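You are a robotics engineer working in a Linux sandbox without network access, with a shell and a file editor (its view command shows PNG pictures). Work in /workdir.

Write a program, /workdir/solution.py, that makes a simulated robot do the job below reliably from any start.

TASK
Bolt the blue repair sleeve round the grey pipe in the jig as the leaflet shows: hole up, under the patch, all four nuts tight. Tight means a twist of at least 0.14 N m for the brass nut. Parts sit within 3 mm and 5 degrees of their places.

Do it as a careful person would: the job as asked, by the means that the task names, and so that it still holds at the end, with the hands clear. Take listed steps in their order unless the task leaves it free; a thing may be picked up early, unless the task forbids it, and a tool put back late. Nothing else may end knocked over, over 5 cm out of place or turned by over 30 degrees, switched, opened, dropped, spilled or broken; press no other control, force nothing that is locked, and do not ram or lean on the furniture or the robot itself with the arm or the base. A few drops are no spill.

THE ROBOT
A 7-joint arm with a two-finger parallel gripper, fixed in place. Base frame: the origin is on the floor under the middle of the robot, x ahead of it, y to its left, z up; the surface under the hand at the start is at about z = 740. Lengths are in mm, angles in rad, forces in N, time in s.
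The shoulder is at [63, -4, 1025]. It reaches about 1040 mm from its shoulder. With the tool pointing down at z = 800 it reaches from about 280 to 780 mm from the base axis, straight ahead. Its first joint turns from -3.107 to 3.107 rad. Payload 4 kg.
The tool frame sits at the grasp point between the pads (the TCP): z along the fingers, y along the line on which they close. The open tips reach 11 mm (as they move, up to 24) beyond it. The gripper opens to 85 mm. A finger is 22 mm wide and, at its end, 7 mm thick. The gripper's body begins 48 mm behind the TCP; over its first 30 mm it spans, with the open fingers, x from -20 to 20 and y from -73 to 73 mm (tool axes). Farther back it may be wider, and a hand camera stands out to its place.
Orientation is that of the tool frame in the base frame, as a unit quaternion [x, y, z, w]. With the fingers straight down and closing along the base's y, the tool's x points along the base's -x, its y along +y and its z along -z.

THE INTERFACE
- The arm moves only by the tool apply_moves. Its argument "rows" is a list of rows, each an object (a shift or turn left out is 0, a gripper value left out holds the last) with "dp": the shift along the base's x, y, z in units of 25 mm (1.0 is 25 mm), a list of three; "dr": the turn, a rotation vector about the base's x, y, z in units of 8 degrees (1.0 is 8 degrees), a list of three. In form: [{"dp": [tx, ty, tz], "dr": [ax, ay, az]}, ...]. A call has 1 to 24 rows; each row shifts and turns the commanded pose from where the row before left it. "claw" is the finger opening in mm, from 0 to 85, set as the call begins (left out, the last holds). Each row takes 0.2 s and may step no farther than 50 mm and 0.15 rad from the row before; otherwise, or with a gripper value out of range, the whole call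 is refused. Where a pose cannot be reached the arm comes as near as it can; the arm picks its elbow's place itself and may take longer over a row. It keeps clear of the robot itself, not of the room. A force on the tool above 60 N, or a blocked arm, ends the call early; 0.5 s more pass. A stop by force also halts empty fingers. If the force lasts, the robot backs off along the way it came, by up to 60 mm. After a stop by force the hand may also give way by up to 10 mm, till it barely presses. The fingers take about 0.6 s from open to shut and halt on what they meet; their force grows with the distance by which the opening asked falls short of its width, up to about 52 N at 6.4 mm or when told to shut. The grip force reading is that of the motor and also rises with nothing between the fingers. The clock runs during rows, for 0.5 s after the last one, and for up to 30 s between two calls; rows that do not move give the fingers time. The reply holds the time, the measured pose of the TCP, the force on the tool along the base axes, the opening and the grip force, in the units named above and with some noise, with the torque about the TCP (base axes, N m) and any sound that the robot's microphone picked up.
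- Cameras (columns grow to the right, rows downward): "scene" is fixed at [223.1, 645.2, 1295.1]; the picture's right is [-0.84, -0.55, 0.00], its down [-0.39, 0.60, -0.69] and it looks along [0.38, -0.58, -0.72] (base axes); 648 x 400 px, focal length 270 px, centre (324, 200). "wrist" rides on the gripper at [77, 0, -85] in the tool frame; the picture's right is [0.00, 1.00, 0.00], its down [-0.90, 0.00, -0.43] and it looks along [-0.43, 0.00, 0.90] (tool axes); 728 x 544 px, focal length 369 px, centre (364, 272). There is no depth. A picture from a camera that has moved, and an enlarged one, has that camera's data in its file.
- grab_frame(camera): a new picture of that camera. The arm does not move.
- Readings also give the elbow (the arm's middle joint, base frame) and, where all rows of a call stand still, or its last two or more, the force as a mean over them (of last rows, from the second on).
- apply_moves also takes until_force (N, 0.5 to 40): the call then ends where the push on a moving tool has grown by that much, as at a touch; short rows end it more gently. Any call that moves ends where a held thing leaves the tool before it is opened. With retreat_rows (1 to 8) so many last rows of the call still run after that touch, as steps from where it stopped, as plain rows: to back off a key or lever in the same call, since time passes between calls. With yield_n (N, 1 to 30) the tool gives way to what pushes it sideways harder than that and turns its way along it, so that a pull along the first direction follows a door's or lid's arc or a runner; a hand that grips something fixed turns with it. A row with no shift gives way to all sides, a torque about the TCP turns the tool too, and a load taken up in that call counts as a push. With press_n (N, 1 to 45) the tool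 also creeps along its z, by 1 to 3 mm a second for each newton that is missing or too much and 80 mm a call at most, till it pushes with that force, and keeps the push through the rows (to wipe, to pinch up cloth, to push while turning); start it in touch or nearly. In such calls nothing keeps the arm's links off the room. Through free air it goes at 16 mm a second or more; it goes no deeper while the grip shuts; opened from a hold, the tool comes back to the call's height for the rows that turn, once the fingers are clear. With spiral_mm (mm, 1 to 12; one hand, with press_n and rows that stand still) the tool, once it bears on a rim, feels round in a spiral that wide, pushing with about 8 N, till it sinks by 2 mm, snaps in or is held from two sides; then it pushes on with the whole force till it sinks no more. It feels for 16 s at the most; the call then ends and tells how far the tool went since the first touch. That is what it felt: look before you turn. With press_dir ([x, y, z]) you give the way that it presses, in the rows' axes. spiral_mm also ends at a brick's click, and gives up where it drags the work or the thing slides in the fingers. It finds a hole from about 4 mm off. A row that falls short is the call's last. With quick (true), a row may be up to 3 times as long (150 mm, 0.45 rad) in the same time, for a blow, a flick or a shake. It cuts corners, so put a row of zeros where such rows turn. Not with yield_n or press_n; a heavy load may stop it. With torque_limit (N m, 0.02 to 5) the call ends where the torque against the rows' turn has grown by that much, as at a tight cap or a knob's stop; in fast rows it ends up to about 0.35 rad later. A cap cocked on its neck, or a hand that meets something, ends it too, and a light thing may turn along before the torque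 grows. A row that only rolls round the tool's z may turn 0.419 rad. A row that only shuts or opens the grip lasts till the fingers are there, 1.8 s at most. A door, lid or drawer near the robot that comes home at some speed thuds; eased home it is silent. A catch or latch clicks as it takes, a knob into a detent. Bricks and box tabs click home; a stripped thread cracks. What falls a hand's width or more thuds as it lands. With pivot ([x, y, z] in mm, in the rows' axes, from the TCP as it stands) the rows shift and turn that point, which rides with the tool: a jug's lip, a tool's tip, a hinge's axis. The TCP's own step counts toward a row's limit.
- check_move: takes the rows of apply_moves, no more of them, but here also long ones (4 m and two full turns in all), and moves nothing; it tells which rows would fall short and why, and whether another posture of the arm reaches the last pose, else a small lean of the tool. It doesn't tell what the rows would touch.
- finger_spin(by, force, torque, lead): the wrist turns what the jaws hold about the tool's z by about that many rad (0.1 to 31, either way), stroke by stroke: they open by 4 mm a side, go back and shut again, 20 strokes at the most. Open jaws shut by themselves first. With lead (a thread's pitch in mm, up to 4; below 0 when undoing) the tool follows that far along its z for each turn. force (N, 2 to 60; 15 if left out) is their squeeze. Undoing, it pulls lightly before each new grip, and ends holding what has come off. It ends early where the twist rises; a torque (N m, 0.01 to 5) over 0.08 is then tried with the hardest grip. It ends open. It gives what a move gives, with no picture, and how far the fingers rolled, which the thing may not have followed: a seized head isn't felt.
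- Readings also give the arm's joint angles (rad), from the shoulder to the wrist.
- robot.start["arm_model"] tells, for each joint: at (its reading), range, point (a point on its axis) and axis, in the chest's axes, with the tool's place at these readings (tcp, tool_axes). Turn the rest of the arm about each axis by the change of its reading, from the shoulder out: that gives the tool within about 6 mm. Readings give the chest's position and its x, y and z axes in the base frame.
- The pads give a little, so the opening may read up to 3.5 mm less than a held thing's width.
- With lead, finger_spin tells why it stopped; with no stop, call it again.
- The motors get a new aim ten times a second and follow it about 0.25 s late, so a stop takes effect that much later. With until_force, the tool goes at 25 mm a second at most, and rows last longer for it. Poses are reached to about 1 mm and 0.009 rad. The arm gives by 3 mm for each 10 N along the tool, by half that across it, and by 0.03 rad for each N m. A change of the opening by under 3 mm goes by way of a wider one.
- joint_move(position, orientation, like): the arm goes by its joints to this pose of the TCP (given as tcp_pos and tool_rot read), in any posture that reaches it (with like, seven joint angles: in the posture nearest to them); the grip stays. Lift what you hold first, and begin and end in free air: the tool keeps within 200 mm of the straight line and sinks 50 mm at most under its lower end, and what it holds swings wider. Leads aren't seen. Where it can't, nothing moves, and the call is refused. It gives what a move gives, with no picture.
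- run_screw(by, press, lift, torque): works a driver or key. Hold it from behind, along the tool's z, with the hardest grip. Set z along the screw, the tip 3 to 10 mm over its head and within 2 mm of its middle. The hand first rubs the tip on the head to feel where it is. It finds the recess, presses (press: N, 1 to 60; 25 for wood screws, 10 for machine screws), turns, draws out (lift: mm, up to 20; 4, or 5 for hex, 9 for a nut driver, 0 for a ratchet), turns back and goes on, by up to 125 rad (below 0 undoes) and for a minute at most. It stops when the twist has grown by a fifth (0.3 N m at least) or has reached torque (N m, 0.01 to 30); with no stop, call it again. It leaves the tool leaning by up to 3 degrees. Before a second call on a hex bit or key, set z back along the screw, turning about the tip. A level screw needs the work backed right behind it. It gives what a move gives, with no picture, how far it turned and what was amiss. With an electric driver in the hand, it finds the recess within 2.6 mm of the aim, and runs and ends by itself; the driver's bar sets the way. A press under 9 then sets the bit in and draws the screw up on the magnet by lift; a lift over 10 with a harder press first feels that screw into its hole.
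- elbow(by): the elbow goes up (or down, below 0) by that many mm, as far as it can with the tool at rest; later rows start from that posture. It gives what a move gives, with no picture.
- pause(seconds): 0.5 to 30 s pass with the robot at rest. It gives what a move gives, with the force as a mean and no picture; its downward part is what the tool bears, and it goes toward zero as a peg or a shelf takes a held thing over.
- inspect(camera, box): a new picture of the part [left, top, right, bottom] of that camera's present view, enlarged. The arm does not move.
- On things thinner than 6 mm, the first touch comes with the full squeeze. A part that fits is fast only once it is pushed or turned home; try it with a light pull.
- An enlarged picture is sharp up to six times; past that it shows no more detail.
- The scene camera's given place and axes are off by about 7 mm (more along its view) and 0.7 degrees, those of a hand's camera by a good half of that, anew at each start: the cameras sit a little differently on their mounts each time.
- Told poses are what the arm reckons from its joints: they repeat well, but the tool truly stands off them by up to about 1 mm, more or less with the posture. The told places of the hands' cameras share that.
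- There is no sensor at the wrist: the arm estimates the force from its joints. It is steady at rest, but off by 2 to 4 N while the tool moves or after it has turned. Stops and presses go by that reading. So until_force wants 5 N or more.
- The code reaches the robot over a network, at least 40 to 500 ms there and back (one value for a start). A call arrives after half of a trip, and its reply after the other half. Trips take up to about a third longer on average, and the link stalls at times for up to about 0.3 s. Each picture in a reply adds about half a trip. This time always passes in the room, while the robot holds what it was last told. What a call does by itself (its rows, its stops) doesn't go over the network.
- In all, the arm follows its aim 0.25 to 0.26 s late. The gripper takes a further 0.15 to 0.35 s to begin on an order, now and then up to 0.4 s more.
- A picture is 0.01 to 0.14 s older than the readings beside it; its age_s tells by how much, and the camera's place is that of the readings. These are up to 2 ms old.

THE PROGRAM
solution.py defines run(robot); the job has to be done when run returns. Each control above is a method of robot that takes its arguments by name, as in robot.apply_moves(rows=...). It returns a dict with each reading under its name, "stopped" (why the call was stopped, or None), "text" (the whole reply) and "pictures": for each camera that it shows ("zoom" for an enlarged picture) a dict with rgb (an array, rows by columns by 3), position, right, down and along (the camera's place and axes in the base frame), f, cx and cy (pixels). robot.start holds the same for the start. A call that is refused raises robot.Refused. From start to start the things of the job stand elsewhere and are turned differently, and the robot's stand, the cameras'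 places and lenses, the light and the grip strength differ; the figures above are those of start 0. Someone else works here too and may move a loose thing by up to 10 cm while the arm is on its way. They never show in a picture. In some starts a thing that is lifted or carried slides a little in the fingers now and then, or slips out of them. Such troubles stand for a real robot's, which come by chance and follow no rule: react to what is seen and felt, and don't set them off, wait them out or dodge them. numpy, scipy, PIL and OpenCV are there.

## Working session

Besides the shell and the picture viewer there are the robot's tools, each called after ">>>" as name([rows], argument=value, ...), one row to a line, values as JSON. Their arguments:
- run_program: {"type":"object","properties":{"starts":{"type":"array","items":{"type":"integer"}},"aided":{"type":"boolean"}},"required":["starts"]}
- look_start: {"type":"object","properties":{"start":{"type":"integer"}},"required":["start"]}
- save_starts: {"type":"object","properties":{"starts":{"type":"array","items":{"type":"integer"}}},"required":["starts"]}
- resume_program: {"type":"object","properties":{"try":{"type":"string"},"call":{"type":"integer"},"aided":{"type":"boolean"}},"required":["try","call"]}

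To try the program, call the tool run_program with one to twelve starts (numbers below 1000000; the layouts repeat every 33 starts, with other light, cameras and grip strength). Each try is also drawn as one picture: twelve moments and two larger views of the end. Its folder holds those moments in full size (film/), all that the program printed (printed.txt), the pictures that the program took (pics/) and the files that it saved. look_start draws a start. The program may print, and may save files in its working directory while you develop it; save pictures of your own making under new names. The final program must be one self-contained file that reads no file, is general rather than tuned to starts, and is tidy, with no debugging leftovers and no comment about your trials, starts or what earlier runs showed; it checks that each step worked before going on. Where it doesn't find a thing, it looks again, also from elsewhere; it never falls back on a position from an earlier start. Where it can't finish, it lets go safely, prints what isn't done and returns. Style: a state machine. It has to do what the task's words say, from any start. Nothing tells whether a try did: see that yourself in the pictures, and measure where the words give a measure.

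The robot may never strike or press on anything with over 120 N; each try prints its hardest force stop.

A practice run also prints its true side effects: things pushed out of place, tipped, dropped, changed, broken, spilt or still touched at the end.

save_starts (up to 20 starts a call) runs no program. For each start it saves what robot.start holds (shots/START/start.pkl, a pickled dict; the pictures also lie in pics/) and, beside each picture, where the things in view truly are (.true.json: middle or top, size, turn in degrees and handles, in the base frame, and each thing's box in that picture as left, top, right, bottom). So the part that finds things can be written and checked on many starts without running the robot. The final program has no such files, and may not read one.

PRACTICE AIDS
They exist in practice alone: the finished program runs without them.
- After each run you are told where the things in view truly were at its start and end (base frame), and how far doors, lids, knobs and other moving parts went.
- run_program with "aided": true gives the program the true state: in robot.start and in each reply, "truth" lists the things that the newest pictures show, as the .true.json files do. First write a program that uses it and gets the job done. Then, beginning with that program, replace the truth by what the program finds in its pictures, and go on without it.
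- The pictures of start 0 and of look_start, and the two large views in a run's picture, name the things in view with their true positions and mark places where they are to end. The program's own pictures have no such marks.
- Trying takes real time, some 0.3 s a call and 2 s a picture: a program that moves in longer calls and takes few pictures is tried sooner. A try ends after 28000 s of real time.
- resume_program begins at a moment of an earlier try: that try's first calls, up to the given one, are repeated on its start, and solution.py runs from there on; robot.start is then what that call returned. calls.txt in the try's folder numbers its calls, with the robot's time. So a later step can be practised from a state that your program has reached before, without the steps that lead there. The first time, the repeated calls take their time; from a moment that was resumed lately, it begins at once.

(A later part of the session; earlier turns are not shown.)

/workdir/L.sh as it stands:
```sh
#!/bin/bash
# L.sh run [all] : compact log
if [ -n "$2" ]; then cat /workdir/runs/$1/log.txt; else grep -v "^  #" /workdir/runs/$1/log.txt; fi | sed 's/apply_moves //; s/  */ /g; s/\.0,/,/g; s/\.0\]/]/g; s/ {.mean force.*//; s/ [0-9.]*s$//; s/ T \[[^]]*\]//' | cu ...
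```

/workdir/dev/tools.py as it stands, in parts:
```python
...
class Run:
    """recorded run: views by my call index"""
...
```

>>> run_program(starts=[33,34,36,38,39,40,41,44,48,53], aided=true)

```text
start 33: the program ran to its end; ended at 399 s after 201 calls; force stops 0; side effects: none; picture: runs/010_start33/film.png
truly, at the start (base frame, mm): studded lower shell middle [441.0, 131.0, 766.0], turned 142.0 degrees; holed grey pipe middle [416.0, 508.0, 753.0], turned 15.0 degrees; rubber patch middle [408.0, 389.0, 748.0], turned 34.0 degrees; arched upper shell middle [585.0, 101.0, 750.0], turned -78.0 degrees; tee socket wrench middle [715.0, 88.0, 808.0], turned -81.0 degrees; wrench block middle [715.0, 88.0, 760.0], turned -81.0 degrees
truly, at the end (base frame, mm): studded lower shell middle [604.0, 281.0, 776.0], turned 90.0 degrees; holed grey pipe middle [604.0, 280.0, 772.0], turned -90.0 degrees; rubber patch middle [605.0, 281.0, 780.0], turned 90.0 degrees; arched upper shell middle [585.0, 101.0, 750.0], turned -78.0 degrees; thick washer middle [516.0, 374.0, 767.0], turned -82.0 degrees; thick washer middle [521.0, 334.0, 767.0], turned -82.0 degrees; thick washer middle [527.0, 295.0, 767.0], turned -82.0 degrees; thick washer middle [533.0, 255.0, 767.0], turned -82.0 degrees; brass nut middle [476.0, 368.0, 771.0], turned -82.0 degrees; brass nut middle [482.0, 328.0, 771.0], turned -82.0 degrees; brass nut middle [488.0, 289.0, 771.0], turned -82.0 degrees; brass nut middle [493.0, 249.0, 771.0], turned -82.0 degrees; peg board middle [504.0, 312.0, 755.0], turned -82.0 degrees; tee socket wrench middle [715.0, 88.0, 808.0], turned -81.0 degrees; wrench block middle [715.0, 88.0, 760.0], turned -81.0 degrees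; pipe rest middle [545.0, 512.0, 752.0], turned 21.0 degrees
patch: the arm stopped (out of reach)
recover: the arm stopped (out of reach)
recover: the arm stopped (out of reach)
recover: the arm stopped (out of reach)
recover: the arm stopped (out of reach)
recover: the arm stopped (out of reach)
Not done: fitting the patch, fitting the upper shell, fitting the washer 1, fitting the washer 2, fitting the washer 3, fitting the washer 4, fitting the nut 1, fitting the nut 2, fitting the nut 3, fitting the nut 4, tightening the nut 1, tightening the nut 2, tightening the nut 3, tightening the nut 4

start 34: the program ran to its end; ended at 1357 s after 434 calls; force stops 0; side effects: none; picture: runs/010_start34/film.png
truly, at the start (base frame, mm): studded lower shell middle [396.0, 80.0, 766.0], turned -40.0 degrees; holed grey pipe middle [455.0, 220.0, 753.0], turned 87.0 degrees; rubber patch middle [371.0, 385.0, 748.0], turned -68.0 degrees; arched upper shell middle [558.0, 60.0, 750.0], turned -180.0 degrees; thick washer middle [421.0, 288.0, 767.0], turned -112.0 degrees; thick washer middle [407.0, 251.0, 767.0], turned -112.0 degrees; thick washer middle [392.0, 214.0, 767.0], turned -112.0 degrees; thick washer middle [377.0, 177.0, 767.0], turned -112.0 degrees; brass nut middle [384.0, 303.0, 771.0], turned -112.0 degrees; brass nut middle [369.0, 266.0, 771.0], turned -112.0 degrees; brass nut middle [355.0, 229.0, 771.0], turned -112.0 degrees; brass nut middle [340.0, 192.0, 771.0], turned -112.0 degrees; tee socket wrench middle [656.0, 80.0, 808.0], turned -74.0 degrees; wrench block middle [656.0, 80.0, 760.0], turned -74.0 degrees
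truly, at the end (base frame, mm): studded lower shell middle [555.0, 230.0, 776.0], turned -91.0 degrees; holed grey pipe middle [555.0, 231.0, 772.0], turned 90.0 degrees; arched upper shell middle [554.0, 230.0, 782.0], turned -91.0 degrees; thick washer middle [586.0, 247.0, 793.0], turned -123.0 degrees; thick washer middle [524.0, 214.0, 793.0], turned -132.0 degrees; thick washer middle [585.0, 213.0, 793.0], turned -132.0 degrees; thick washer middle [525.0, 247.0, 793.0], turned -114.0 degrees; brass nut middle [586.0, 247.0, 800.0], turned 10.0 degrees; brass nut middle [524.0, 214.0, 800.0], turned 17.0 degrees; brass nut middle [585.0, 213.0, 800.0], turned 28.0 degrees; brass nut middle [525.0, 248.0, 800.0], turned 7.0 degrees; tee socket wrench middle [656.0, 80.0, 808.0], turned -74.0 degrees; wrench block middle [656.0, 80.0, 760.0], turned -74.0 degrees; peg board middle [380.0, 240.0, 755.0], turned -112.0 degrees; pipe rest middle [560.0, 430.0, 752.0], turned 0.0 degrees; sleeve leaflet middle [842.0, 312.0, 873.0], turned -85.0 degrees
The sleeve is bolted on.

start 36: the program ran to its end; ended at 1747 s after 557 calls; force stops 0; side effects: none; picture: runs/010_start36/film.png
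truly, at the start (base frame, mm): studded lower shell middle [599.0, 126.0, 766.0], turned 160.0 degrees; holed grey pipe middle [577.0, 280.0, 753.0], turned 103.0 degrees; rubber patch middle [805.0, 343.0, 748.0], turned -145.0 degrees; arched upper shell middle [700.0, 98.0, 750.0], turned -170.0 degrees; thick washer middle [518.0, 357.0, 767.0], turned -90.0 degrees; thick washer middle [518.0, 317.0, 767.0], turned -90.0 degrees; thick washer middle [518.0, 277.0, 767.0], turned -90.0 degrees; thick washer middle [518.0, 237.0, 767.0], turned -90.0 degrees; brass nut middle [478.0, 357.0, 771.0], turned -90.0 degrees; brass nut middle [478.0, 317.0, 771.0], turned -90.0 degrees; brass nut middle [478.0, 277.0, 771.0], turned -90.0 degrees; brass nut middle [478.0, 237.0, 771.0], turned -90.0 degrees; peg board middle [498.0, 297.0, 755.0], turned -90.0 degrees; purple drip tube middle [562.0, 564.0, 744.0]
truly, at the end (base frame, mm): studded lower shell middle [705.0, 280.0, 776.0], turned 89.0 degrees; holed grey pipe middle [705.0, 281.0, 772.0], turned 90.0 degrees; arched upper shell middle [705.0, 281.0, 782.0], turned -92.0 degrees; thick washer middle [735.0, 297.0, 793.0], turned 12.0 degrees; thick washer middle [674.0, 264.0, 793.0], turned -111.0 degrees; thick washer middle [734.0, 263.0, 793.0], turned -104.0 degrees; thick washer middle [675.0, 298.0, 793.0], turned -95.0 degrees; brass nut middle [736.0, 297.0, 800.0], turned 55.0 degrees; brass nut middle [674.0, 264.0, 800.0], turned 29.0 degrees; brass nut middle [735.0, 263.0, 800.0], turned 176.0 degrees; brass nut middle [675.0, 298.0, 800.0], turned 50.0 degrees; tee socket wrench middle [824.0, 77.0, 808.0], turned -74.0 degrees; peg board middle [498.0, 297.0, 755.0], turned -90.0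 degrees; wrench block middle [824.0, 77.0, 760.0], turned -74.0 degrees; pipe rest middle [710.0, 480.0, 752.0], turned 0.0 degrees; sleeve leaflet middle [977.0, 368.0, 873.0], turned -95.0 degrees
patch: the patch is not in its seat
nuts: the nut 1 is not on its stud
nuts: the nut 2 is not on its stud
tighten: the nut 2 is not on its stud
The sleeve is bolted on.

start 38: the program ran to its end; ended at 1316 s after 418 calls; force stops 0; side effects: none; picture: runs/010_start38/film.png
truly, at the start (base frame, mm): studded lower shell middle [597.0, 62.0, 766.0], turned -50.0 degrees; holed grey pipe middle [495.0, 455.0, 753.0], turned 105.0 degrees; rubber patch middle [477.0, 398.0, 748.0], turned 97.0 degrees; arched upper shell middle [792.0, 283.0, 750.0], turned 11.0 degrees; thick washer middle [557.0, 286.0, 767.0], turned -94.0 degrees; thick washer middle [554.0, 246.0, 767.0], turned -94.0 degrees; thick washer middle [551.0, 206.0, 767.0], turned -94.0 degrees; thick washer middle [548.0, 167.0, 767.0], turned -94.0 degrees; brass nut middle [517.0, 289.0, 771.0], turned -94.0 degrees; brass nut middle [514.0, 249.0, 771.0], turned -94.0 degrees; brass nut middle [511.0, 209.0, 771.0], turned -94.0 degrees; brass nut middle [508.0, 169.0, 771.0], turned -94.0 degrees; peg board middle [532.0, 228.0, 755.0], turned -94.0 degrees; tee socket wrench middle [735.0, 49.0, 808.0], turned -103.0 degrees; wrench block middle [735.0, 49.0, 760.0], turned -103.0 degrees
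truly, at the end (base frame, mm): studded lower shell middle [705.0, 230.0, 776.0], turned -91.0 degrees; holed grey pipe middle [705.0, 229.0, 772.0], turned 90.0 degrees; arched upper shell middle [705.0, 230.0, 782.0], turned 88.0 degrees; thick washer middle [735.0, 247.0, 793.0], turned -96.0 degrees; thick washer middle [675.0, 214.0, 793.0], turned -116.0 degrees; thick washer middle [735.0, 213.0, 793.0], turned -112.0 degrees; thick washer middle [675.0, 248.0, 793.0], turned -93.0 degrees; brass nut middle [736.0, 247.0, 800.0], turned 38.0 degrees; brass nut middle [674.0, 214.0, 800.0], turned 26.0 degrees; brass nut middle [735.0, 213.0, 800.0], turned 40.0 degrees; brass nut middle [675.0, 248.0, 800.0], turned 51.0 degrees; tee socket wrench middle [735.0, 49.0, 808.0], turned -103.0 degrees; wrench block middle [735.0, 49.0, 760.0], turned -103.0 degrees; peg board middle [532.0, 228.0, 755.0], turned -94.0 degrees; sleeve leaflet middle [975.0, 227.0, 873.0], turned -95.0 degrees; pipe rest middle [710.0, 430.0, 752.0], turned 0.0 degrees
nuts: the nut 2 is not on its stud
nuts: the nut 4 is not on its stud
The sleeve is bolted on.

start 39: the program ran to its end; ended at 1433 s after 407 calls; force stops 0; side effects: none; picture: runs/010_start39/film.png
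truly, at the start (base frame, mm): studded lower shell middle [472.0, 133.0, 766.0], turned -123.0 degrees; holed grey pipe middle [730.0, 343.0, 753.0], turned -78.0 degrees; rubber patch middle [499.0, 457.0, 748.0], turned 77.0 degrees; arched upper shell middle [616.0, 90.0, 750.0], turned 49.0 degrees; thick washer middle [498.0, 373.0, 767.0], turned -72.0 degrees; thick washer middle [510.0, 335.0, 767.0], turned -72.0 degrees; thick washer middle [522.0, 297.0, 767.0], turned -72.0 degrees; thick washer middle [534.0, 258.0, 767.0], turned -72.0 degrees; brass nut middle [460.0, 361.0, 771.0], turned -72.0 degrees; brass nut middle [472.0, 323.0, 771.0], turned -72.0 degrees; brass nut middle [484.0, 284.0, 771.0], turned -72.0 degrees; brass nut middle [496.0, 246.0, 771.0], turned -72.0 degrees; tee socket wrench middle [751.0, 143.0, 808.0], turned -77.0 degrees; wrench block middle [751.0, 143.0, 760.0], turned -77.0 degrees
truly, at the end (base frame, mm): studded lower shell middle [655.0, 280.0, 776.0], turned -91.0 degrees; holed grey pipe middle [655.0, 279.0, 772.0], turned -90.0 degrees; arched upper shell middle [655.0, 280.0, 782.0], turned 89.0 degrees; thick washer middle [686.0, 296.0, 793.0], turned -88.0 degrees; thick washer middle [624.0, 264.0, 793.0], turned -86.0 degrees; thick washer middle [685.0, 262.0, 793.0], turned -70.0 degrees; thick washer middle [625.0, 297.0, 793.0], turned -79.0 degrees; brass nut middle [686.0, 297.0, 800.0], turned 52.0 degrees; brass nut middle [624.0, 264.0, 800.0], turned 48.0 degrees; brass nut middle [685.0, 263.0, 800.0], turned 54.0 degrees; brass nut middle [625.0, 298.0, 800.0], turned 58.0 degrees; tee socket wrench middle [751.0, 143.0, 808.0], turned -77.0 degrees; wrench block middle [751.0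, 143.0, 760.0], turned -77.0 degrees; peg board middle [497.0, 310.0, 755.0], turned -72.0 degrees; sleeve leaflet middle [942.0, 279.0, 873.0], turned -84.0 degrees; pipe rest middle [660.0, 481.0, 752.0], turned -1.0 degrees
The sleeve is bolted on.

start 40: the program ran to its end; ended at 1357 s after 419 calls; force stops 0; side effects: none; picture: runs/010_start40/film.png
truly, at the start (base frame, mm): studded lower shell middle [564.0, 184.0, 766.0], turned 1.0 degrees; holed grey pipe middle [523.0, 589.0, 768.0], turned -144.0 degrees; rubber patch middle [485.0, 555.0, 748.0], turned -90.0 degrees; arched upper shell middle [651.0, 157.0, 750.0], turned 164.0 degrees; thick washer middle [515.0, 440.0, 767.0], turned -90.0 degrees; thick washer middle [515.0, 400.0, 767.0], turned -90.0 degrees; thick washer middle [515.0, 360.0, 767.0], turned -90.0 degrees; thick washer middle [515.0, 320.0, 767.0], turned -90.0 degrees; brass nut middle [475.0, 440.0, 771.0], turned -90.0 degrees; brass nut middle [475.0, 400.0, 771.0], turned -90.0 degrees; brass nut middle [475.0, 360.0, 771.0], turned -90.0 degrees; brass nut middle [475.0, 320.0, 771.0], turned -90.0 degrees; peg board middle [495.0, 380.0, 755.0], turned -90.0 degrees; tee socket wrench middle [745.0, 185.0, 808.0], turned -90.0 degrees; wrench block middle [745.0, 185.0, 760.0], turned -90.0 degrees; pipe rest middle [660.0, 580.0, 752.0], turned 0.0 degrees
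truly, at the end (base frame, mm): studded lower shell middle [655.0, 380.0, 776.0], turned 89.0 degrees; holed grey pipe middle [655.0, 379.0, 772.0], turned -90.0 degrees; arched upper shell middle [655.0, 380.0, 782.0], turned 89.0 degrees; thick washer middle [685.0, 397.0, 793.0], turned -138.0 degrees; thick washer middle [624.0, 364.0, 793.0], turned -101.0 degrees; thick washer middle [685.0, 363.0, 793.0], turned -103.0 degrees; thick washer middle [625.0, 397.0, 793.0], turned -102.0 degrees; brass nut middle [686.0, 397.0, 800.0], turned 41.0 degrees; brass nut middle [624.0, 364.0, 800.0], turned 30.0 degrees; brass nut middle [685.0, 363.0, 800.0], turned 104.0 degrees; brass nut middle [625.0, 398.0, 800.0], turned 53.0 degrees; tee socket wrench middle [745.0, 185.0, 808.0], turned -90.0 degrees; peg board middle [495.0, 380.0, 755.0], turned -90.0 degrees; sleeve leaflet middle [904.0, 380.0, 873.0], turned -90.0 degrees; wrench block middle [745.0, 185.0, 760.0], turned -90.0 degrees; pipe rest middle [660.0, 580.0, 752.0], turned 0.0 degrees
The sleeve is bolted on.

start 41: the program ran to its end; ended at 715 s after 364 calls; force stops 0; side effects: none; picture: runs/010_start41/film.png
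truly, at the start (base frame, mm): studded lower shell middle [383.0, 75.0, 766.0], turned 166.0 degrees; holed grey pipe middle [552.0, 240.0, 770.0], turned -24.0 degrees; rubber patch middle [409.0, 416.0, 748.0], turned -27.0 degrees; arched upper shell middle [517.0, 53.0, 750.0], turned -151.0 degrees; thick washer middle [415.0, 306.0, 767.0], turned -88.0 degrees; thick washer middle [416.0, 266.0, 767.0], turned -88.0 degrees; thick washer middle [418.0, 226.0, 767.0], turned -88.0 degrees; thick washer middle [419.0, 186.0, 767.0], turned -88.0 degrees; brass nut middle [375.0, 305.0, 771.0], turned -88.0 degrees; brass nut middle [376.0, 265.0, 771.0], turned -88.0 degrees; brass nut middle [378.0, 225.0, 771.0], turned -88.0 degrees; brass nut middle [379.0, 185.0, 771.0], turned -88.0 degrees; tee socket wrench middle [630.0, 76.0, 808.0], turned -99.0 degrees; wrench block middle [630.0, 76.0, 760.0], turned -99.0 degrees
truly, at the end (base frame, mm): studded lower shell middle [555.0, 230.0, 776.0], turned 90.0 degrees; holed grey pipe middle [555.0, 231.0, 772.0], turned 90.0 degrees; arched upper shell middle [555.0, 230.0, 782.0], turned -91.0 degrees; thick washer middle [585.0, 247.0, 793.0], turned -94.0 degrees; thick washer middle [524.0, 213.0, 793.0], turned -102.0 degrees; thick washer middle [584.0, 213.0, 793.0], turned -100.0 degrees; thick washer middle [525.0, 247.0, 793.0], turned -95.0 degrees; brass nut middle [375.0, 305.0, 771.0], turned -88.0 degrees; brass nut middle [376.0, 265.0, 771.0], turned -88.0 degrees; brass nut middle [524.0, 247.0, 804.0], turned 100.0 degrees; tee socket wrench middle [630.0, 76.0, 808.0], turned -99.0 degrees; peg board middle [397.0, 246.0, 755.0], turned -88.0 degrees; wrench block middle [630.0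, 76.0, 760.0], turned -99.0 degrees; pipe rest middle [560.0, 434.0, 752.0], turned 0.0 degrees; purple plug middle [511.0, 490.0, 747.0], turned -90.0 degrees; sleeve leaflet middle [832.0, 314.0, 873.0], turned -100.0 degrees
clear_jig: the pipe does not sit well in the fingers
pipe: the pipe does not go down into its place
nuts: the arm stopped (stopped in row 11: the held thing left the tool; the commanded pose is now the measured one)
nuts: the nut 1 is not on its stud
nuts: the arm stopped (out of reach)
nuts: the arm stopped (out of reach)
nuts: the arm stopped (out of reach)
nuts: the arm stopped (out of reach)
Not done: fitting the nut 1, fitting the nut 2, fitting the nut 3, fitting the nut 4, tightening the nut 1, tightening the nut 2, tightening the nut 3, tightening the nut 4

start 44: the program ran to its end; ended at 1284 s after 399 calls; force stops 0; side effects: none; picture: runs/010_start44/film.png
truly, at the start (base frame, mm): studded lower shell middle [396.0, 1.0, 766.0], turned -145.0 degrees; holed grey pipe middle [504.0, 405.0, 758.0], turned -83.0 degrees; rubber patch middle [391.0, 310.0, 748.0], turned 150.0 degrees; arched upper shell middle [539.0, -9.0, 750.0], turned -112.0 degrees; thick washer middle [462.0, 231.0, 767.0], turned -88.0 degrees; brass nut middle [422.0, 230.0, 771.0], turned -88.0 degrees; tee socket wrench middle [650.0, 19.0, 808.0], turned -94.0 degrees
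truly, at the end (base frame, mm): studded lower shell middle [555.0, 180.0, 776.0], turned -91.0 degrees; holed grey pipe middle [555.0, 178.0, 772.0], turned -90.0 degrees; rubber patch middle [555.0, 178.0, 781.0], turned 90.0 degrees; arched upper shell middle [555.0, 179.0, 782.0], turned -91.0 degrees; thick washer middle [586.0, 196.0, 793.0], turned -103.0 degrees; thick washer middle [524.0, 164.0, 793.0], turned -95.0 degrees; thick washer middle [585.0, 163.0, 793.0], turned -85.0 degrees; thick washer middle [525.0, 197.0, 793.0], turned -84.0 degrees; brass nut middle [586.0, 196.0, 800.0], turned 39.0 degrees; brass nut middle [524.0, 164.0, 800.0], turned 47.0 degrees; brass nut middle [585.0, 162.0, 800.0], turned 60.0 degrees; brass nut middle [525.0, 198.0, 800.0], turned 65.0 degrees; tee socket wrench middle [650.0, 19.0, 808.0], turned -94.0 degrees; peg board middle [444.0, 171.0, 755.0], turned -88.0 degrees; wrench block middle [650.0, 19.0, 760.0], turned -94.0 degrees; pipe rest middle [516.0, 368.0, 752.0], turned 21.0 degrees
The sleeve is bolted on.

start 48: the program ran to its end; ended at 1237 s after 384 calls; force stops 0; side effects: none; picture: runs/010_start48/film.png
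truly, at the start (base frame, mm): studded lower shell middle [453.0, 116.0, 766.0], turned 106.0 degrees; holed grey pipe middle [751.0, 312.0, 753.0], turned -94.0 degrees; rubber patch middle [678.0, 602.0, 748.0], turned 179.0 degrees; arched upper shell middle [560.0, 126.0, 750.0], turned -85.0 degrees; thick washer middle [547.0, 430.0, 767.0], turned -86.0 degrees; thick washer middle [550.0, 390.0, 767.0], turned -86.0 degrees; thick washer middle [552.0, 350.0, 767.0], turned -86.0 degrees; thick washer middle [555.0, 310.0, 767.0], turned -86.0 degrees; brass nut middle [507.0, 427.0, 771.0], turned -86.0 degrees; brass nut middle [510.0, 387.0, 771.0], turned -86.0 degrees; brass nut middle [512.0, 347.0, 771.0], turned -86.0 degrees; brass nut middle [515.0, 307.0, 771.0], turned -86.0 degrees; tee socket wrench middle [662.0, 158.0, 808.0], turned -81.0 degrees; wrench block middle [662.0, 158.0, 760.0], turned -81.0 degrees; peg board middle [531.0, 369.0, 755.0], turned -86.0 degrees
truly, at the end (base frame, mm): studded lower shell middle [655.0, 330.0, 776.0], turned 89.0 degrees; holed grey pipe middle [655.0, 330.0, 772.0], turned 90.0 degrees; arched upper shell middle [655.0, 331.0, 782.0], turned -91.0 degrees; thick washer middle [686.0, 347.0, 793.0], turned -111.0 degrees; thick washer middle [624.0, 314.0, 793.0], turned -91.0 degrees; thick washer middle [685.0, 313.0, 793.0], turned -99.0 degrees; thick washer middle [624.0, 348.0, 793.0], turned -89.0 degrees; brass nut middle [686.0, 347.0, 800.0], turned 39.0 degrees; brass nut middle [624.0, 314.0, 800.0], turned 36.0 degrees; brass nut middle [685.0, 313.0, 800.0], turned 56.0 degrees; brass nut middle [625.0, 348.0, 800.0], turned 51.0 degrees; tee socket wrench middle [662.0,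 158.0, 808.0], turned -81.0 degrees; peg board middle [531.0, 369.0, 755.0], turned -86.0 degrees; wrench block middle [662.0, 158.0, 760.0], turned -81.0 degrees; sleeve leaflet middle [937.0, 348.0, 873.0], turned -81.0 degrees; pipe rest middle [660.0, 530.0, 752.0], turned 0.0 degrees
The sleeve is bolted on.

start 53: the program ran to its end; ended at 1457 s after 378 calls; force stops 0; side effects: none; picture: runs/010_start53/film.png
truly, at the start (base frame, mm): studded lower shell middle [546.0, 36.0, 766.0], turned -92.0 degrees; holed grey pipe middle [710.0, 229.0, 770.0], turned -1.0 degrees; rubber patch middle [626.0, 360.0, 748.0], turned -166.0 degrees; arched upper shell middle [683.0, 51.0, 750.0], turned -61.0 degrees; thick washer middle [552.0, 377.0, 767.0], turned -91.0 degrees; thick washer middle [552.0, 337.0, 767.0], turned -91.0 degrees; thick washer middle [551.0, 297.0, 767.0], turned -91.0 degrees; thick washer middle [551.0, 257.0, 767.0], turned -91.0 degrees; brass nut middle [512.0, 378.0, 771.0], turned -91.0 degrees; brass nut middle [512.0, 338.0, 771.0], turned -91.0 degrees; brass nut middle [511.0, 298.0, 771.0], turned -91.0 degrees; brass nut middle [511.0, 258.0, 771.0], turned -91.0 degrees; tee socket wrench middle [827.0, 16.0, 808.0], turned -93.0 degrees; peg board middle [531.0, 318.0, 755.0], turned -91.0 degrees
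truly, at the end (base frame, mm): studded lower shell middle [705.0, 230.0, 776.0], turned -91.0 degrees; holed grey pipe middle [705.0, 232.0, 772.0], turned -90.0 degrees; arched upper shell middle [705.0, 231.0, 782.0], turned -91.0 degrees; thick washer middle [736.0, 247.0, 793.0], turned -117.0 degrees; thick washer middle [674.0, 214.0, 793.0], turned -100.0 degrees; thick washer middle [735.0, 213.0, 793.0], turned -95.0 degrees; thick washer middle [675.0, 248.0, 793.0], turned -103.0 degrees; brass nut middle [736.0, 247.0, 800.0], turned 37.0 degrees; brass nut middle [674.0, 214.0, 800.0], turned 37.0 degrees; brass nut middle [735.0, 213.0, 800.0], turned 39.0 degrees; brass nut middle [675.0, 248.0, 800.0], turned 36.0 degrees; tee socket wrench middle [827.0, 16.0, 808.0], turned -93.0 degrees; peg board middle [531.0, 317.0, 755.0], turned -90.0 degrees; pipe rest middle [710.0, 433.0, 752.0], turned 0.0 degrees; sleeve leaflet middle [970.0, 321.0, 873.0], turned -92.0 degrees; wrench block middle [827.0, 16.0, 760.0], turned -93.0 degrees
nuts: the nut 2 is not on its stud
nuts: the nut 3 is not on its stud
The sleeve is bolted on.
```

```bash
cd /workdir; grep -h TORQUE runs/010_start{34,44,36}/log.txt | cut -c1-700; grep -H END runs/010_*/log.txt | cut -c1-30,200-; grep -h END runs/010_*/log.txt | sed 's/.*cpu/cpu/' | tr '\n' ' '; ./L.sh 010_start33 1 | grep -n -B12 -A6 -m1 TROUBLE
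```

```text
TORQUE nut 1 [(0.006, 0.09), (0.018, 0.18), (0.031, 0.2), (0.034, 0.16), (0.048, 0.14), (0.06, 0.18), (0.077, 0.28), (0.087, 0.32), (0.098, 0.32), (0.108, 0.35), (0.119, 0.34), (0.132, 0.39), (0.177, 0.44)]
TORQUE nut 3 [(0.003, 0.13), (0.017, 0.15), (0.029, 0.11), (0.033, 0.1), (0.045, 0.07), (0.058, 0.06), (0.069, 0.06), (0.084, 0.0), (0.094, -0.05), (0.105, -0.02), (0.118, 0.08), (0.13, 0.15), (0.175, 0.09), (0.228, -0.01), (0.282, 0.03), (0.332, 0.1), (0.376, 0.15), (0.428, 0.13), (0.485, 0.13), (0.529, 0.16), (0.581, 0.05), (0.631, 0.08), (0.686, 0.05), (0.73, 0.21), (0.785, 0.0), (0.836, -0.13), (0.888, -0.05), (0.942, -0.21), (0.989, -0.25), (1.042, -0.11), (1.089, -0.16), (1.137, -0.16), (1.179, 0.02), (1.23, 0.15), (1.273, 0.2), (1.327, 0.15), (1.379, 0.04)]
TORQUE nut 1 [(0.006, 0.0), (0.018, 0.03), (0.031, 0.12), (0.042, 0.19), (0.054, 0.05), (0.065, 0.11), (0.075, 0.11), (0.087, 0.11), (0.097, 0.19), (0.108, 0.17), (0.122, 0.28), (0.133, 0.21), (0.183, 0.36), (0.23, 0.18), (0.283, 0.29), (0.333, 0.28), (0.381, 0.41)]
TORQUE nut 3 [(0.006, 0.2), (0.017, 0.27), (0.028, 0.31), (0.038, 0.27), (0.049, 0.31), (0.059, 0.37), (0.075, 0.33), (0.085, 0.28), (0.099, 0.28), (0.109, 0.3), (0.12, 0.42), (0.133, 0.45), (0.18, 0.46), (0.229, 0.44), (0.283, 0.47), (0.334, 0.49), (0.38, 0.29), (0.434, 0.37), (0.482, 0.25), (0.533, 0.26), (0.586, 0.33), (0.637, 0.3), (0.69, 0.33), (0.743, 0.22), (0.786, 0.16), (0.839, 0.22), (0.894, 0.24), (0.938, 0.16)]
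TORQUE nut 1 [(0.012, 0.13), (0.02, 0.2), (0.033, 0.24), (0.045, 0.29), (0.055, 0.34), (0.067, 0.3), (0.08, 0.32), (0.09, 0.34), (0.102, 0.33), (0.112, 0.27), (0.124, 0.28), (0.136, 0.35), (0.185, 0.43)]
TORQUE nut 3 [(0.006, 0.11), (0.012, 0.18), (0.024, 0.25), (0.034, 0.28), (0.046, 0.25), (0.058, 0.27), (0.07, 0.23), (0.082, 0.25), (0.092, 0.21), (0.106, 0.28), (0.116, 0.23), (0.126, 0.24), (0.18, 0.35), (0.228, 0.32), (0.278, 0.3), (0.332, 0.28), (0.383, 0.23), (0.427, 0.17), (0.479, 0.19), (0.53, 0.17), (0.577, 0.18), (0.632, 0.14), (0.683, 0.16), (0.735, 0.07), (0.785, 0.09), (0.84, 0.07), (0.886, 0.05), (0.935, 0.02), (0.991, -0.03), (1.038, -0.06), (1.09, -0.13), (1.135, 0.01), (1.187, 0.14), (1.231, 0.23), (1.278, 0.35), (1.327, 0.36), (1.379, 0.38), (1.425, 0.39), (1.48, 0.36), (1.528, 0.36)]
runs/010_start33/log.txt:END [
runs/010_start34/log.txt:END [
runs/010_start36/log.txt:END [
runs/010_start38/log.txt:END [
runs/010_start39/log.txt:END [
runs/010_start40/log.txt:END [
runs/010_start41/log.txt:END [
runs/010_start44/log.txt:END [
runs/010_start48/log.txt:END [
runs/010_start53/log.txt:END [
cpu 68 MB 197 cpu 92 MB 190 cpu 138 MB 199 cpu 79 MB 197 cpu 99 MB 195 cpu 91 MB 194 cpu 128 MB 201 cpu 95 MB 197 cpu 74 MB 196 cpu 76 MB 191 281- #189 inspect [213, 235, 508, 456]
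282-HOLD patch [0.66 0.66] moved [0.01 0.04 0. ] [-0. 0. 0.09] [604.2 280.8 782.7] yaw 89.8 tilt 0.2 truth [604, 281, 792] 90 tilt 5 d=0.3 #189
283- #190 {'rows': 1} t 381.8 [603.5, 281.3, 808.1] F [1.1, 0, -0.3] w 30.8 26.8 
284- #191 {'rows': 2, 'until_force': 8} t 383.0 [603.4, 281.3, 799.6] F [0.5, -0.1, 0.9] w 30.8 26.5 
285- #192 inspect [214, 235, 508, 456]
286-HOLD patch [0.67 0.67] moved [ 0.01 -0.01 0. ] [ 0. -0. 0.] [604.4 280.6 773.5] yaw 89.8 tilt 0.2 truth [604, 281, 783] 90 tilt 5 d=0.6 #192
287- #193 {'rows': 3, 'claw': 40.0} t 386.0 [603.4, 281.4, 800] F [-0.5, 0.4, 1.6] w 39.6 0.0
288- #194 {'rows': 6} t 388.0 [604.1, 280.1, 854.5] F [-0.8, 0.7, 0.6] w 39.6 0.0 
289- #195 inspect [253, 191, 467, 350]
290-CONFIRM patch True 0.67 [604.9 282.0 772.4] yaw 89.9 tilt 7.4 off [ 0.46 1.1 -0.3 ] truth [605, 281, 780] 90 tilt 1 d=1.0 #195
291-PLAN patch 0.5s hold [ 0. -1.09 32.37] z [-0. 0.07 -1. ] w 56 op 64 cost 8 goal [604.5 280.9 772.7] yaw 90.0 tilt 0.0
292- #196 {'rows': 16, 'claw': 84.0} t 393.4 [619.4, 281.1, 890.8] F [0.3, 0.2, -1.4] w 84.0 0.1 {'out of reach, approached as far as the arm can': 'row 13 (row 13: joint 6, 7 at its end (1 is at the shou
293:TROUBLE the arm stopped (out of reach)
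294-===== recover 393.4 #196
295- #197 {'rows': 17, 'claw': 85.0} t 394.6 [617.7, 281, 891.2] F [-0.2, 0.2, -1.1] w 84.0 0.1 {'out of reach, approached as far as the arm can': 'row 2 (row 2: joint 6, 7 at its end (1 is at the shoulde
296-TROUBLE the arm stopped (out of reach)
297-===== recover 394.6 #197
298- #198 {'rows': 17, 'claw': 85.0} t 395.7 [616.8, 280.3, 890.8] F [0.4, 0.9, -0.9] w 84.0 0.1 {'out of reach, approached as far as the arm can': 'row 2 (row 2: joint 6, 7 at its end (1 is at the should
299-TROUBLE the arm stopped (out of reach)
```

```bash
cd /workdir && ./L.sh 010_start41 1 | sed -n '/===== nuts/,$p' | head -90
```

```text
===== nuts 542.3 #307
PLAN nut 1 0.2s hold [-0. -0. 21.68] z [ 0. 0. -1.] w 13 op 21 cost 0 goal [525.6 250.1 804.7] yaw -179.9 tilt 0.0
 #308 {'rows': 10, 'claw': 41.0} t 546.1 [379.3, 185.4, 848] F [0.3, -0.6, 0.2] w 41.8 0.0 
 #309 inspect [300, 225, 421, 316]
CONFIRM nut 1 True 0.65 [379.9 186.7 768] yaw -177.6 tilt 0.0 off [ 0.45 -0.18 0.05] truth [379, 185, 771] -88 tilt 0 d=1.9 #309
PLAN nut 1 0.2s hold [-0. 0. 21.68] z [ 0. -0. -1.] w 13 op 21 cost 0 goal [525.6 250.1 804.7] yaw -119.9 tilt 0.0
 #310 {'rows': 3, 'claw': 21} t 548.0 [379.6, 184.6, 837.9] F [0.9, 1.4, -1.3] w 21.6 0.1 
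 #311 {'rows': 9, 'until_force': 10} t 550.4 [379.5, 185.5, 793.1] F [0.3, 0.1, -1] w 21.6 0.1 
 #312 {'rows': 3, 'claw': 5.0} t 552.0 [379.5, 185.2, 793] F [0.7, 0.1, -0.9] w 13.3 40.8
 #313 inspect [297, 286, 419, 377]
HOLD nut 1 [0.67 0.69] moved [-0.96 -0.06 -0.01] [ 0.02 0.05 -0.74] [379.2 187.4 768.1] yaw -116.8 tilt 0.1 truth [379, 185, 771] -87 tilt 0 d=2.4 #313
 #314 {'rows': 3} t 553.8 [379.8, 184.8, 809.1] F [-0.7, -0.8, -1.6] w 13.3 41.0 
 #315 {'rows': 11} t 557.0 [525.5, 248.3, 841.9] F [1.9, -1.6, 0.1] w 4.3 0.0 stopped in row 11: the held thing left the tool; the commanded pose is now the measured one {'stopped in row 11': 'the hel
 TEXT 
TROUBLE the arm stopped (stopped in row 11: the held thing left the tool; the commanded pose is now the measured one)
===== recover 557.0 #315
 #316 {'rows': 6} t 558.8 [526, 248.2, 897.5] F [0.4, -2, 1.7] w 4.3 0.0 
===== clear_jig 558.8 #316
===== lower_shell 558.8 #316
===== pipe 558.8 #316
===== patch 558.8 #316
===== upper_shell 558.8 #316
===== washers 558.8 #316
===== nuts 558.8 #316
 #317 {'rows': 8, 'claw': 85.0} t 561.7 [455.1, 226.1, 916.9] F [0.4, -2.9, 0.4] w 85.3 0.0
 #318 inspect [192, 54, 555, 325]
 #319 {'rows': 20, 'claw': 85.0} t 566.6 [444.6, 213.7, 916.9] F [3, -0.8, -0.5] w 85.3 0.2
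 #320 inspect [122, 0, 617, 370]
 #321 {'rows': 20, 'claw': 85.0} t 571.4 [459.8, 210.2, 916.9] F [-3, -2.8, -2.1] w 85.3 0.0
 #322 inspect [176, 52, 539, 324]
DETECT nut 1 [0.81, 0.64, 0.56, 0.56] [589.2 202.4 754.5] yaw 178.7 tilt 101.8 truth [475, 228, 745] -90 tilt 0 d=117.1
 #323 {'rows': 7, 'claw': 85.0} t 586.0 [599.3, 189.7, 904.6] F [-3.6, -3.4, 0] w 85.3 0.1
 #324 inspect [303, 161, 424, 252]
 #325 {'rows': 20, 'claw': 85.0} t 590.9 [575.1, 198.4, 904.4] F [0.8, -1, -0.6] w 85.3 0.0
 #326 inspect [304, 163, 425, 253]
 #327 {'rows': 20, 'claw': 85.0} t 595.8 [594.6, 216.3, 904.9] F [-1.6, -1.8, -0.4] w 85.3 0.1
 #328 inspect [304, 159, 426, 249]
EXAMINE nut 1 False 0.29 [588.4 204.8 755.6] yaw 179.6 tilt 95.9 off [-0.86 2.44 1.13] truth [475, 228, 745] -90 tilt 0 d=115.7 #328
 #329 {'rows': 4, 'claw': 85.0} t 598.4 [579.5, 214.9, 904.7] F [0.2, -1.2, 0.1] w 85.3 0.1
 #330 inspect [304, 162, 425, 252]
 #331 {'rows': 20, 'claw': 85.0} t 603.2 [560.7, 197.9, 904.5] F [-1.5, -0.7, -1] w 85.3 0.0
 #332 inspect [304, 164, 426, 254]
 #333 {'rows': 20, 'claw': 85.0} t 608.1 [583.8, 191.5, 904.5] F [-3.6, -1.3, -1.1] w 85.3 0.0
 #334 inspect [301, 163, 422, 254]
EXAMINE nut 1 False 0.34 [572.9 201.6 756.7] yaw -88.6 tilt 87.5 off [-1.63 -0.28 2.36] truth [475, 228, 745] -90 tilt 0 d=101.4 #334
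 #335 {'rows': 6, 'claw': 85.0} t 611.0 [487, 218.8, 890.9] F [-3.3, -2.9, 0] w 85.3 0.0 
 #336 inspect [303, 162, 424, 252]
 #337 {'rows': 20, 'claw': 85.0} t 615.9 [463.8, 222.2, 891.1] F [1.2, -1.3, 0.6] w 85.3 0.0 
 #338 inspect [301, 164, 423, 254]
 #339 {'rows': 20, 'claw': 85.0} t 620.8 [478.8, 240.8, 890.4] F [-1.6, -0.4, 0.1] w 85.3 0.1 
 #340 inspect [304, 164, 425, 255]
EXAMINE nut 1 True 0.66 [476.4 228.9 741.7] yaw -179.0 tilt 0.0 off [-0.02 0.02 1.33] truth [475, 228, 745] -90 tilt 0 d=1.7 #340
PLAN nut 1 0.2s hold [-0. 0. 21.68] z [ 0. -0. -1.] w 13 op 21 cost 0 goal [525.6 250.1 804.7] yaw -59.9 tilt 0.0
 #341 {'rows': 18, 'claw': 41.0} t 627.1 [476, 227, 822] F [-1, -1.7, 0.1] w 40.7 0.0 
 #342 inspect [296, 226, 418, 317]
CONFIRM nut 1 True 0.71 [475.6 228.9 741.7] yaw -59.4 tilt 0.0 off [-0.84 0. 0.01] truth [475, 228, 745] -90 tilt 0 d=1.1 #342
PLAN nut 1 0.2s hold [-0. 0. 21.68] z [ 0. -0. -1.] w 13 op 21 cost 0 goal [525.6 250.1 804.7] yaw -59.9 tilt 0.0
 #343 {'rows': 3, 'claw': 21} t 629.0 [474.7, 227.5, 812] F [-0.8, -1, -0.4] w 20.9 0.0 
 #344 {'rows': 9, 'until_force': 10} t 631.4 [475.1, 227.1, 767] F [2, -1, 2.2] w 20.9 0.1 
 #345 {'rows': 3, 'claw': 5.0} t 633.2 [475.2, 227, 767] F [1.5, -0.3, 2.3] w 13.0 40.8
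 #346 inspect [294, 286, 416, 378]
HOLD nut 1 [0.71 0.71] moved [ 1.06 0.9 -0.74] [0.08 0.8 0.18] [475.3 227.6 742.5] yaw -59.5 tilt 0.8 truth [475, 226, 745] -90 tilt 0 d=1.7 #346
 #347 {'rows': 3} t 635.0 [475.2, 227, 782.8] F [1.5, 0, 0.2] w 13.0 40.1 
 #348 {'rows': 7} t 637.1 [524.2, 248.3, 842] F [1.6, -0.3, 2] w 13.0 40.1 
 #349 inspect [296, 285, 419, 377]
HOLD nut 1 [0.72 0.71] moved [ 0.01 0.02 -0. ] [ 0.01 -0.04 0.06] [524.2 248.7 817.4] yaw -60.0 tilt 0.1 truth [524, 248, 820] -90 tilt 1 d=0.7 #349
 #350 {'rows': 2} t 638.8 [524.7, 248.4, 833] F [1.7, 1, 2.4] w 13.0 40.4 
 #351 {'rows': 2, 'until_force': 8} t 639.8 [524.5, 248.1, 828.9] F [-0.9, -0.5, 5.5] w 13.0 41.0 
 #352 inspect [296, 285, 419, 377]
HOLD nut 1 [0.76 0.76] moved [-0.04 -0. -0. ] [ 0.02 0.1 -0.02] [524.3 248.7 804.4] yaw -60.0 tilt 0.1 truth [524, 248, 807] -90 tilt 0 d=0.7 #352
 #353 {'rows': 2} t 641.5 [524.8, 248.6, 831.3] F [0.7, 0.7, -0.7] w 13.0 40.1 
 #354 inspect [296, 285, 419, 377]
HOLD nut 1 [0.71 0.71] moved [ 0.01 -0. -0. ] [0.01 0.06 0.02] [524.5 249.1 806.9] yaw -60.0 tilt 0.2 truth [524, 248, 809] -90 tilt 0 d=1.3 #354
 #355 {'rows': 1} t 642.9 [524.8, 249.1, 833.9] F [-0.2, 0, -1.6] w 13.0 40.4 
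 #356 {'rows': 2, 'until_force': 8} t 644.0 [524.6, 249, 829] F [-1.1, -0.3, 4.2] w 13.0 40.8 
 #357 inspect [296, 285, 419, 377]
HOLD nut 1 [0.74 0.73] moved [-0. 0. -0.] [0.02 0.09 0. ] [524.3 249.4 804.3] yaw -60.0 tilt 0.3 truth [524, 248, 807] -90 tilt 0 d=1.5 #357
 #358 finger_spin {'by': 31, 'force': 20, 'lead': 1.25, 'torque': 0.25} t 706.0 [525.4, 247.6, 827.7] F [-4.3, -1.3, -1.8] w 20.9 0.0
 TEXT 
 #359 inspect [301, 287, 422, 378]
CONFIRM nut 1 False 0.15 [526.2 250.6 802.9] yaw -172.1 tilt 0.0 off [0.68 0.57 1.27] truth [524, 247, 804] 100 tilt 0 d=4.3 #359
TROUBLE the nut 1 is not on its stud
===== recover 706.0 #359
 #360 {'rows': 6} t 708.4 [526.1, 246.7, 882.5] F [-5.9, -3.4, -1.3] w 20.9 0.0 
===== clear_jig 708.4 #360
===== lower_shell 708.4 #360
===== pipe 708.4 #360
===== patch 708.4 #360
===== upper_shell 708.4 #360
===== washers 708.4 #360
```

```bash
cd /workdir/dev && cat > jt.py <<'E'
from tools import *
for d in sys.argv[1:]:
    r=Run(d); q=np.array([c[2]['joint angles'] for c in r.calls if 'joint angles' in c[2]])
    print(d,'min',q.min(0),'max',q.max(0))
E
python3 jt.py $(cd ../runs; ls -d 010_*); python3 - <<'E'
from tools import *
r=Run('010_start33'); print(r.start['arm_model']['range'])
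for n in (150,160,170,175,180,185,188,194,196): 
    c=r.calls[n-1][2]; print(n,c.get('joint angles'),c.get('elbow'))
print(r.calls[195][2]['text'])
r=Run('010_start41')
for n in (356,358,360,361): 
    c=r.calls[n-1][2]; print(n,c.get('joint angles'),c.get('elbow'))
print(r.calls[360][2]['text']); print(r.calls[357][2]['text'])
E
```

```text
010_start33 min [-0.26  0.34 -1.06  0.33 -0.16 -2.05 -3.06] max [1.2  1.36 1.78 2.19 2.72 1.8  1.8 ]
010_start34 min [-0.55  0.25 -1.28  0.3  -0.73  0.49 -3.03] max [0.98 1.4  0.85 2.37 2.33 1.98 2.12]
010_start36 min [ 0.09  0.34 -0.81  0.04 -1.01 -0.24 -2.74] max [1.04 1.42 1.1  1.92 0.56 1.82 2.7 ]
010_start38 min [-0.11  0.34 -0.51  0.22 -0.73  0.71 -2.78] max [1.2  1.35 0.94 1.72 0.36 1.82 2.77]
010_start39 min [-0.32  0.34 -1.17  0.3  -0.54  0.65 -2.84] max [0.96 1.46 0.59 1.89 1.15 1.82 2.49]
010_start40 min [-0.09  0.34 -0.69  0.14 -0.55  0.78 -2.74] max [1.22 1.38 0.73 1.54 0.66 1.81 2.44]
010_start41 min [-0.72  0.25 -1.36  0.28 -1.42  0.53 -3.06] max [1.06 1.36 2.02 2.22 1.07 2.05 2.15]
010_start44 min [-0.79  0.24 -1.32  0.3  -0.76  0.55 -3.04] max [0.95 1.4  0.89 2.47 2.42 2.01 2.01]
010_start48 min [-0.7   0.35 -0.88  0.18 -0.49  0.34 -2.8 ] max [0.96 1.51 0.54 1.98 0.56 1.82 2.46]
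010_start53 min [-0.19  0.34 -0.62  0.29 -0.54  0.66 -2.8 ] max [0.96 1.32 0.61 1.71 0.58 1.8  2.45]
[[-3.05433, 3.05433], [-2.19911, 2.19911], [-3.05433, 3.05433], [0.03491, 2.53073], [-3.05433, 3.05433], [-2.04204, 2.04204], [-3.05433, 3.05433]]
150 None None
160 [0.777, 0.983, 0.733, 1.34, 2.457, -1.037, -1.515] [317.0, 241.9, 1254.0]
170 [1.176, 0.881, 0.567, 1.587, 2.559, -0.848, -1.354] [190.9, 300.2, 1290.0]
175 None None
180 [0.702, 0.927, 0.518, 1.072, 2.716, -1.264, -0.223] [321.9, 213.0, 1274.9]
185 [0.874, 1.033, 0.826, 1.267, 2.374, -1.101, -1.576] [299.0, 273.9, 1236.0]
188 [0.831, 1.04, 0.819, 1.18, 2.386, -1.213, -1.595] [312.1, 265.0, 1233.1]
194 [0.831, 0.977, 0.827, 1.145, 2.44, -1.279, -1.632] [302.9, 255.0, 1256.0]
196 [0.745, 1.326, 1.688, 0.696, 1.62, -2.012, -3.061] [369.9, 269.0, 1120.1]
clock: 393.4
tcp_pos: [619.4, 281.1, 890.8]
tool_rot: [0.994, 0.057, -0.09, -0.013]
wrist_force: [0.3, 0.2, -1.4]
wrist_torque: [-0.11, 0.08, -0.05]
gripper_width: 84.0
gripper_force: 0.1
joint angles: [0.745, 1.326, 1.688, 0.696, 1.62, -2.012, -3.061]
elbow: [369.9, 269.0, 1120.1]
out of reach, approached as far as the arm can: row 13 (row 13: joint 6, 7 at its end (1 is at the shoulder); short by 2.0 mm and 0.122 rad)
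joints allow a turn about the tool's z of: [0.0, -6.109]
chest position: [-0.1, 0.1, 1024.7]
chest axes: [[1.0, 0.0, 0.0], [0.0, 1.0, 0.0], [0.0, 0.0, 1.0]]
356 [0.12, 0.857, -0.66, 1.477, 0.562, 1.018, -0.913] [374.1, 31.0, 1302.9]
358 [0.885, 0.829, 0.717, 1.531, -0.623, 1.026, -2.962] [263.8, 238.1, 1306.0]
360 [0.932, 0.775, 0.824, 1.475, -0.611, 1.166, -2.972] [243.2, 234.1, 1322.1]
361 [1.061, 1.36, 2.021, 1.391, -1.424, 2.047, -3.063] [274.0, 352.7, 1107.0]
clock: 710.6
tcp_pos: [532.8, 240.9, 935.6]
tool_rot: [0.167, 0.986, 0.0, -0.001]
wrist_force: [-4.1, -2.1, -0.7]
wrist_torque: [0.49, -0.36, 0.02]
gripper_width: 85.3
gripper_force: 0.1
joint angles: [1.061, 1.36, 2.021, 1.391, -1.424, 2.047, -3.063]
elbow: [274.0, 352.7, 1107.0]
out of reach, approached as far as the arm can: row 6 (row 6: joint 6, 7 at its end (1 is at the shoulder); short by 9.0 mm and 0.105 rad)
joints allow a turn about the tool's z of: [0.0, -6.283]
chest position: [0.0, 0.2, 1024.8]
chest axes: [[1.0, 0.0, 0.0], [0.0, 1.0, 0.0], [0.0, 0.0, 1.0]]
clock: 706.0
tcp_pos: [525.4, 247.6, 827.7]
tool_rot: [-0.085, 0.996, 0.008, -0.005]
wrist_force: [-4.3, -1.3, -1.8]
mean force: [-4.52, -1.45, -1.87]
wrist_torque: [0.37, -0.6, -0.05]
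gripper_width: 20.9
gripper_force: 0.0
joint angles: [0.885, 0.829, 0.717, 1.531, -0.623, 1.026, -2.962]
elbow: [263.8, 238.1, 1306.0]
chest position: [0.0, 0.2, 1024.8]
chest axes: [[1.0, 0.0, 0.0], [0.0, 1.0, 0.0], [0.0, 0.0, 1.0]]
fingers rolled: 15.533
strokes: 6
```

```bash
cd /workdir && grep -h "^CAL" runs/010_*/log.txt | sed 's/  */ /g' | awk 'NR%2==0'; grep -h "finger_spin" runs/010_start34/log.txt | sed 's/{.by[^}]*}//; s/ F \[.*\] w/ w/' | cut -c1-330
```

```text
CAL [605.2 280.4 740.3] yaw 90.0 tilt 0.0 0.62 mount [1.16 0.59 5.43] [ 0.05 -0.1 -0.06] 1.0s
CAL [554.0 230.7 740.4] yaw 90.0 tilt 0.0 0.61 mount [ 3.41 -3.54 0.48] [ 0.26 -0.19 0.44] 1.0s
CAL [704.5 281.1 740.6] yaw 90.3 tilt 0.0 0.58 mount [-6.77 3.08 7.84] [-0.18 -0.29 -0.48] 1.0s
CAL [706.1 231.8 740.9] yaw 90.0 tilt 0.0 0.61 mount [1.17 3.7 2.57] [-0.2 0.12 0.37] 1.0s
CAL [655.6 281.3 740.0] yaw 90.0 tilt 0.0 0.62 mount [ 1.76 2.1 -0.61] [-0.44 0.15 0.01] 1.0s
CAL [656.6 380.0 740.6] yaw 90.2 tilt 0.0 0.62 mount [ 0.42 -1.17 5.77] [-0.1 0.06 0.05] 1.0s
CAL [556.3 231.6 737.3] yaw 90.1 tilt 0.0 0.44 mount [ 2.01 2.62 -10.02] [ 0.59 0.1 -0.1 ] 1.0s
CAL [553.9 181.0 740.0] yaw 90.4 tilt 0.0 0.63 mount [0.68 0.18 3.62] [ 0.28 -0.05 -0.24] 0.9s
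CAL [655.7 332.1 740.4] yaw 90.0 tilt 0.0 0.63 mount [1.49 1.56 2.64] [-0.35 0.19 0.04] 1.1s
CAL [704.9 230.0 739.8] yaw 89.9 tilt 0.0 0.51 mount [-1.03 -2.65 3.98] [ 0.03 0.21 -0.07] 1.0s
  #270 finger_spin  t 521.0 [524.2, 247.0, 825.0] w 21.2 0.0  {'mean force': [-0.45, 1.92, -2.76], 'fingers rolled': 17.977, 'strokes': 6}
  #273 finger_spin  t 592.7 [523.6, 248.0, 823.2] w 21.2 0.0  {'mean force': [-0.18, 0.26, -2.06], 'fingers rolled': 15.708, 'strokes': 6}
  #276 finger_spin  t 617.3 [524.9, 247.4, 822.2] w 19.9 0.0 the twist at the wrist rose to the torque asked for {'mean force': [-0.43, -0.1, -0.29], 'fingers rolled': 1.239, 'strokes': 3}
  #291 finger_spin  t 696.0 [585.3, 212.7, 826.9] w 21.2 0.1  {'mean force': [-2.5, 0.61, 0.44], 'fingers rolled': 13.963, 'strokes': 5}
  #294 finger_spin  t 768.1 [586.0, 213.5, 823.0] w 19.9 0.0  {'mean force': [-2.17, 1.09, -0.04], 'fingers rolled': 15.708, 'strokes': 6}
  #297 finger_spin  t 807.2 [584.7, 212.8, 822.0] w 19.9 0.0 the twist at the wrist rose to the torque asked for {'mean force': [-0.41, -1.74, 1.53], 'fingers rolled': 5.166, 'strokes': 4}
  #312 finger_spin  t 887.5 [524.1, 213.8, 827.7] w 21.2 0.1  {'mean force': [-1.98, 1.78, -2.52], 'fingers rolled': 15.184, 'strokes': 6}
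  #315 finger_spin  t 959.6 [524.5, 213.8, 822.1] w 19.9 0.2  {'mean force': [-0.31, 2.94, -1.29], 'fingers rolled': 15.708, 'strokes': 6}
  #318 finger_spin  t 998.0 [524.0, 213.3, 821.5] w 19.9 0.1 the twist at the wrist rose to the torque asked for {'mean force': [0.81, -0.49, -0.01], 'fingers rolled': 3.822, 'strokes': 4}
  #333 finger_spin  t 1079.8 [586.3, 247.4, 827.4] w 21.2 0.2  {'mean force': [-1.37, 2.61, -2.94], 'fingers rolled': 15.708, 'strokes': 6}
  #336 finger_spin  t 1151.6 [585.7, 247.2, 821.6] w 19.9 0.0  {'mean force': [-0.81, 0.78, -0.67], 'fingers rolled': 15.708, 'strokes': 6}
  #339 finger_spin  t 1187.9 [585.6, 246.6, 821.6] w 19.9 0.1 the twist at the wrist rose to the torque asked for {'mean force': [1.35, 1.24, -0.85], 'fingers rolled': 3.368, 'strokes': 4}
  #346 finger_spin  t 1207.8 [525.5, 247.0, 822.3] w 20.4 0.0 the twist at the wrist rose to the torque asked for {'mean force': [1.94, -1.35, 0.05], 'fingers rolled': 0.035, 'strokes': 2}
  #353 finger_spin  t 1228.8 [585.2, 212.3, 822.6] w 19.9 0.1 the twist at the wrist rose to the torque asked for {'mean force': [-0.02, 0.45, -1.13], 'fingers rolled': 0.035, 'strokes': 2}
  #360 finger_spin  t 1248.6 [524.8, 212.4, 822.5] w 19.9 0.1 the twist at the wrist rose to the torque asked for {'mean force': [0.71, -0.66, -0.67], 'fingers rolled': 0.035, 'strokes': 2}
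  #367 finger_spin  t 1268.6 [585.3, 248.9, 822.1] w 19.9 0.1 the twist at the wrist rose to the torque asked for {'mean force': [-0.19, 0.59, -1.8], 'fingers rolled': 0.052, 'strokes': 2}
```

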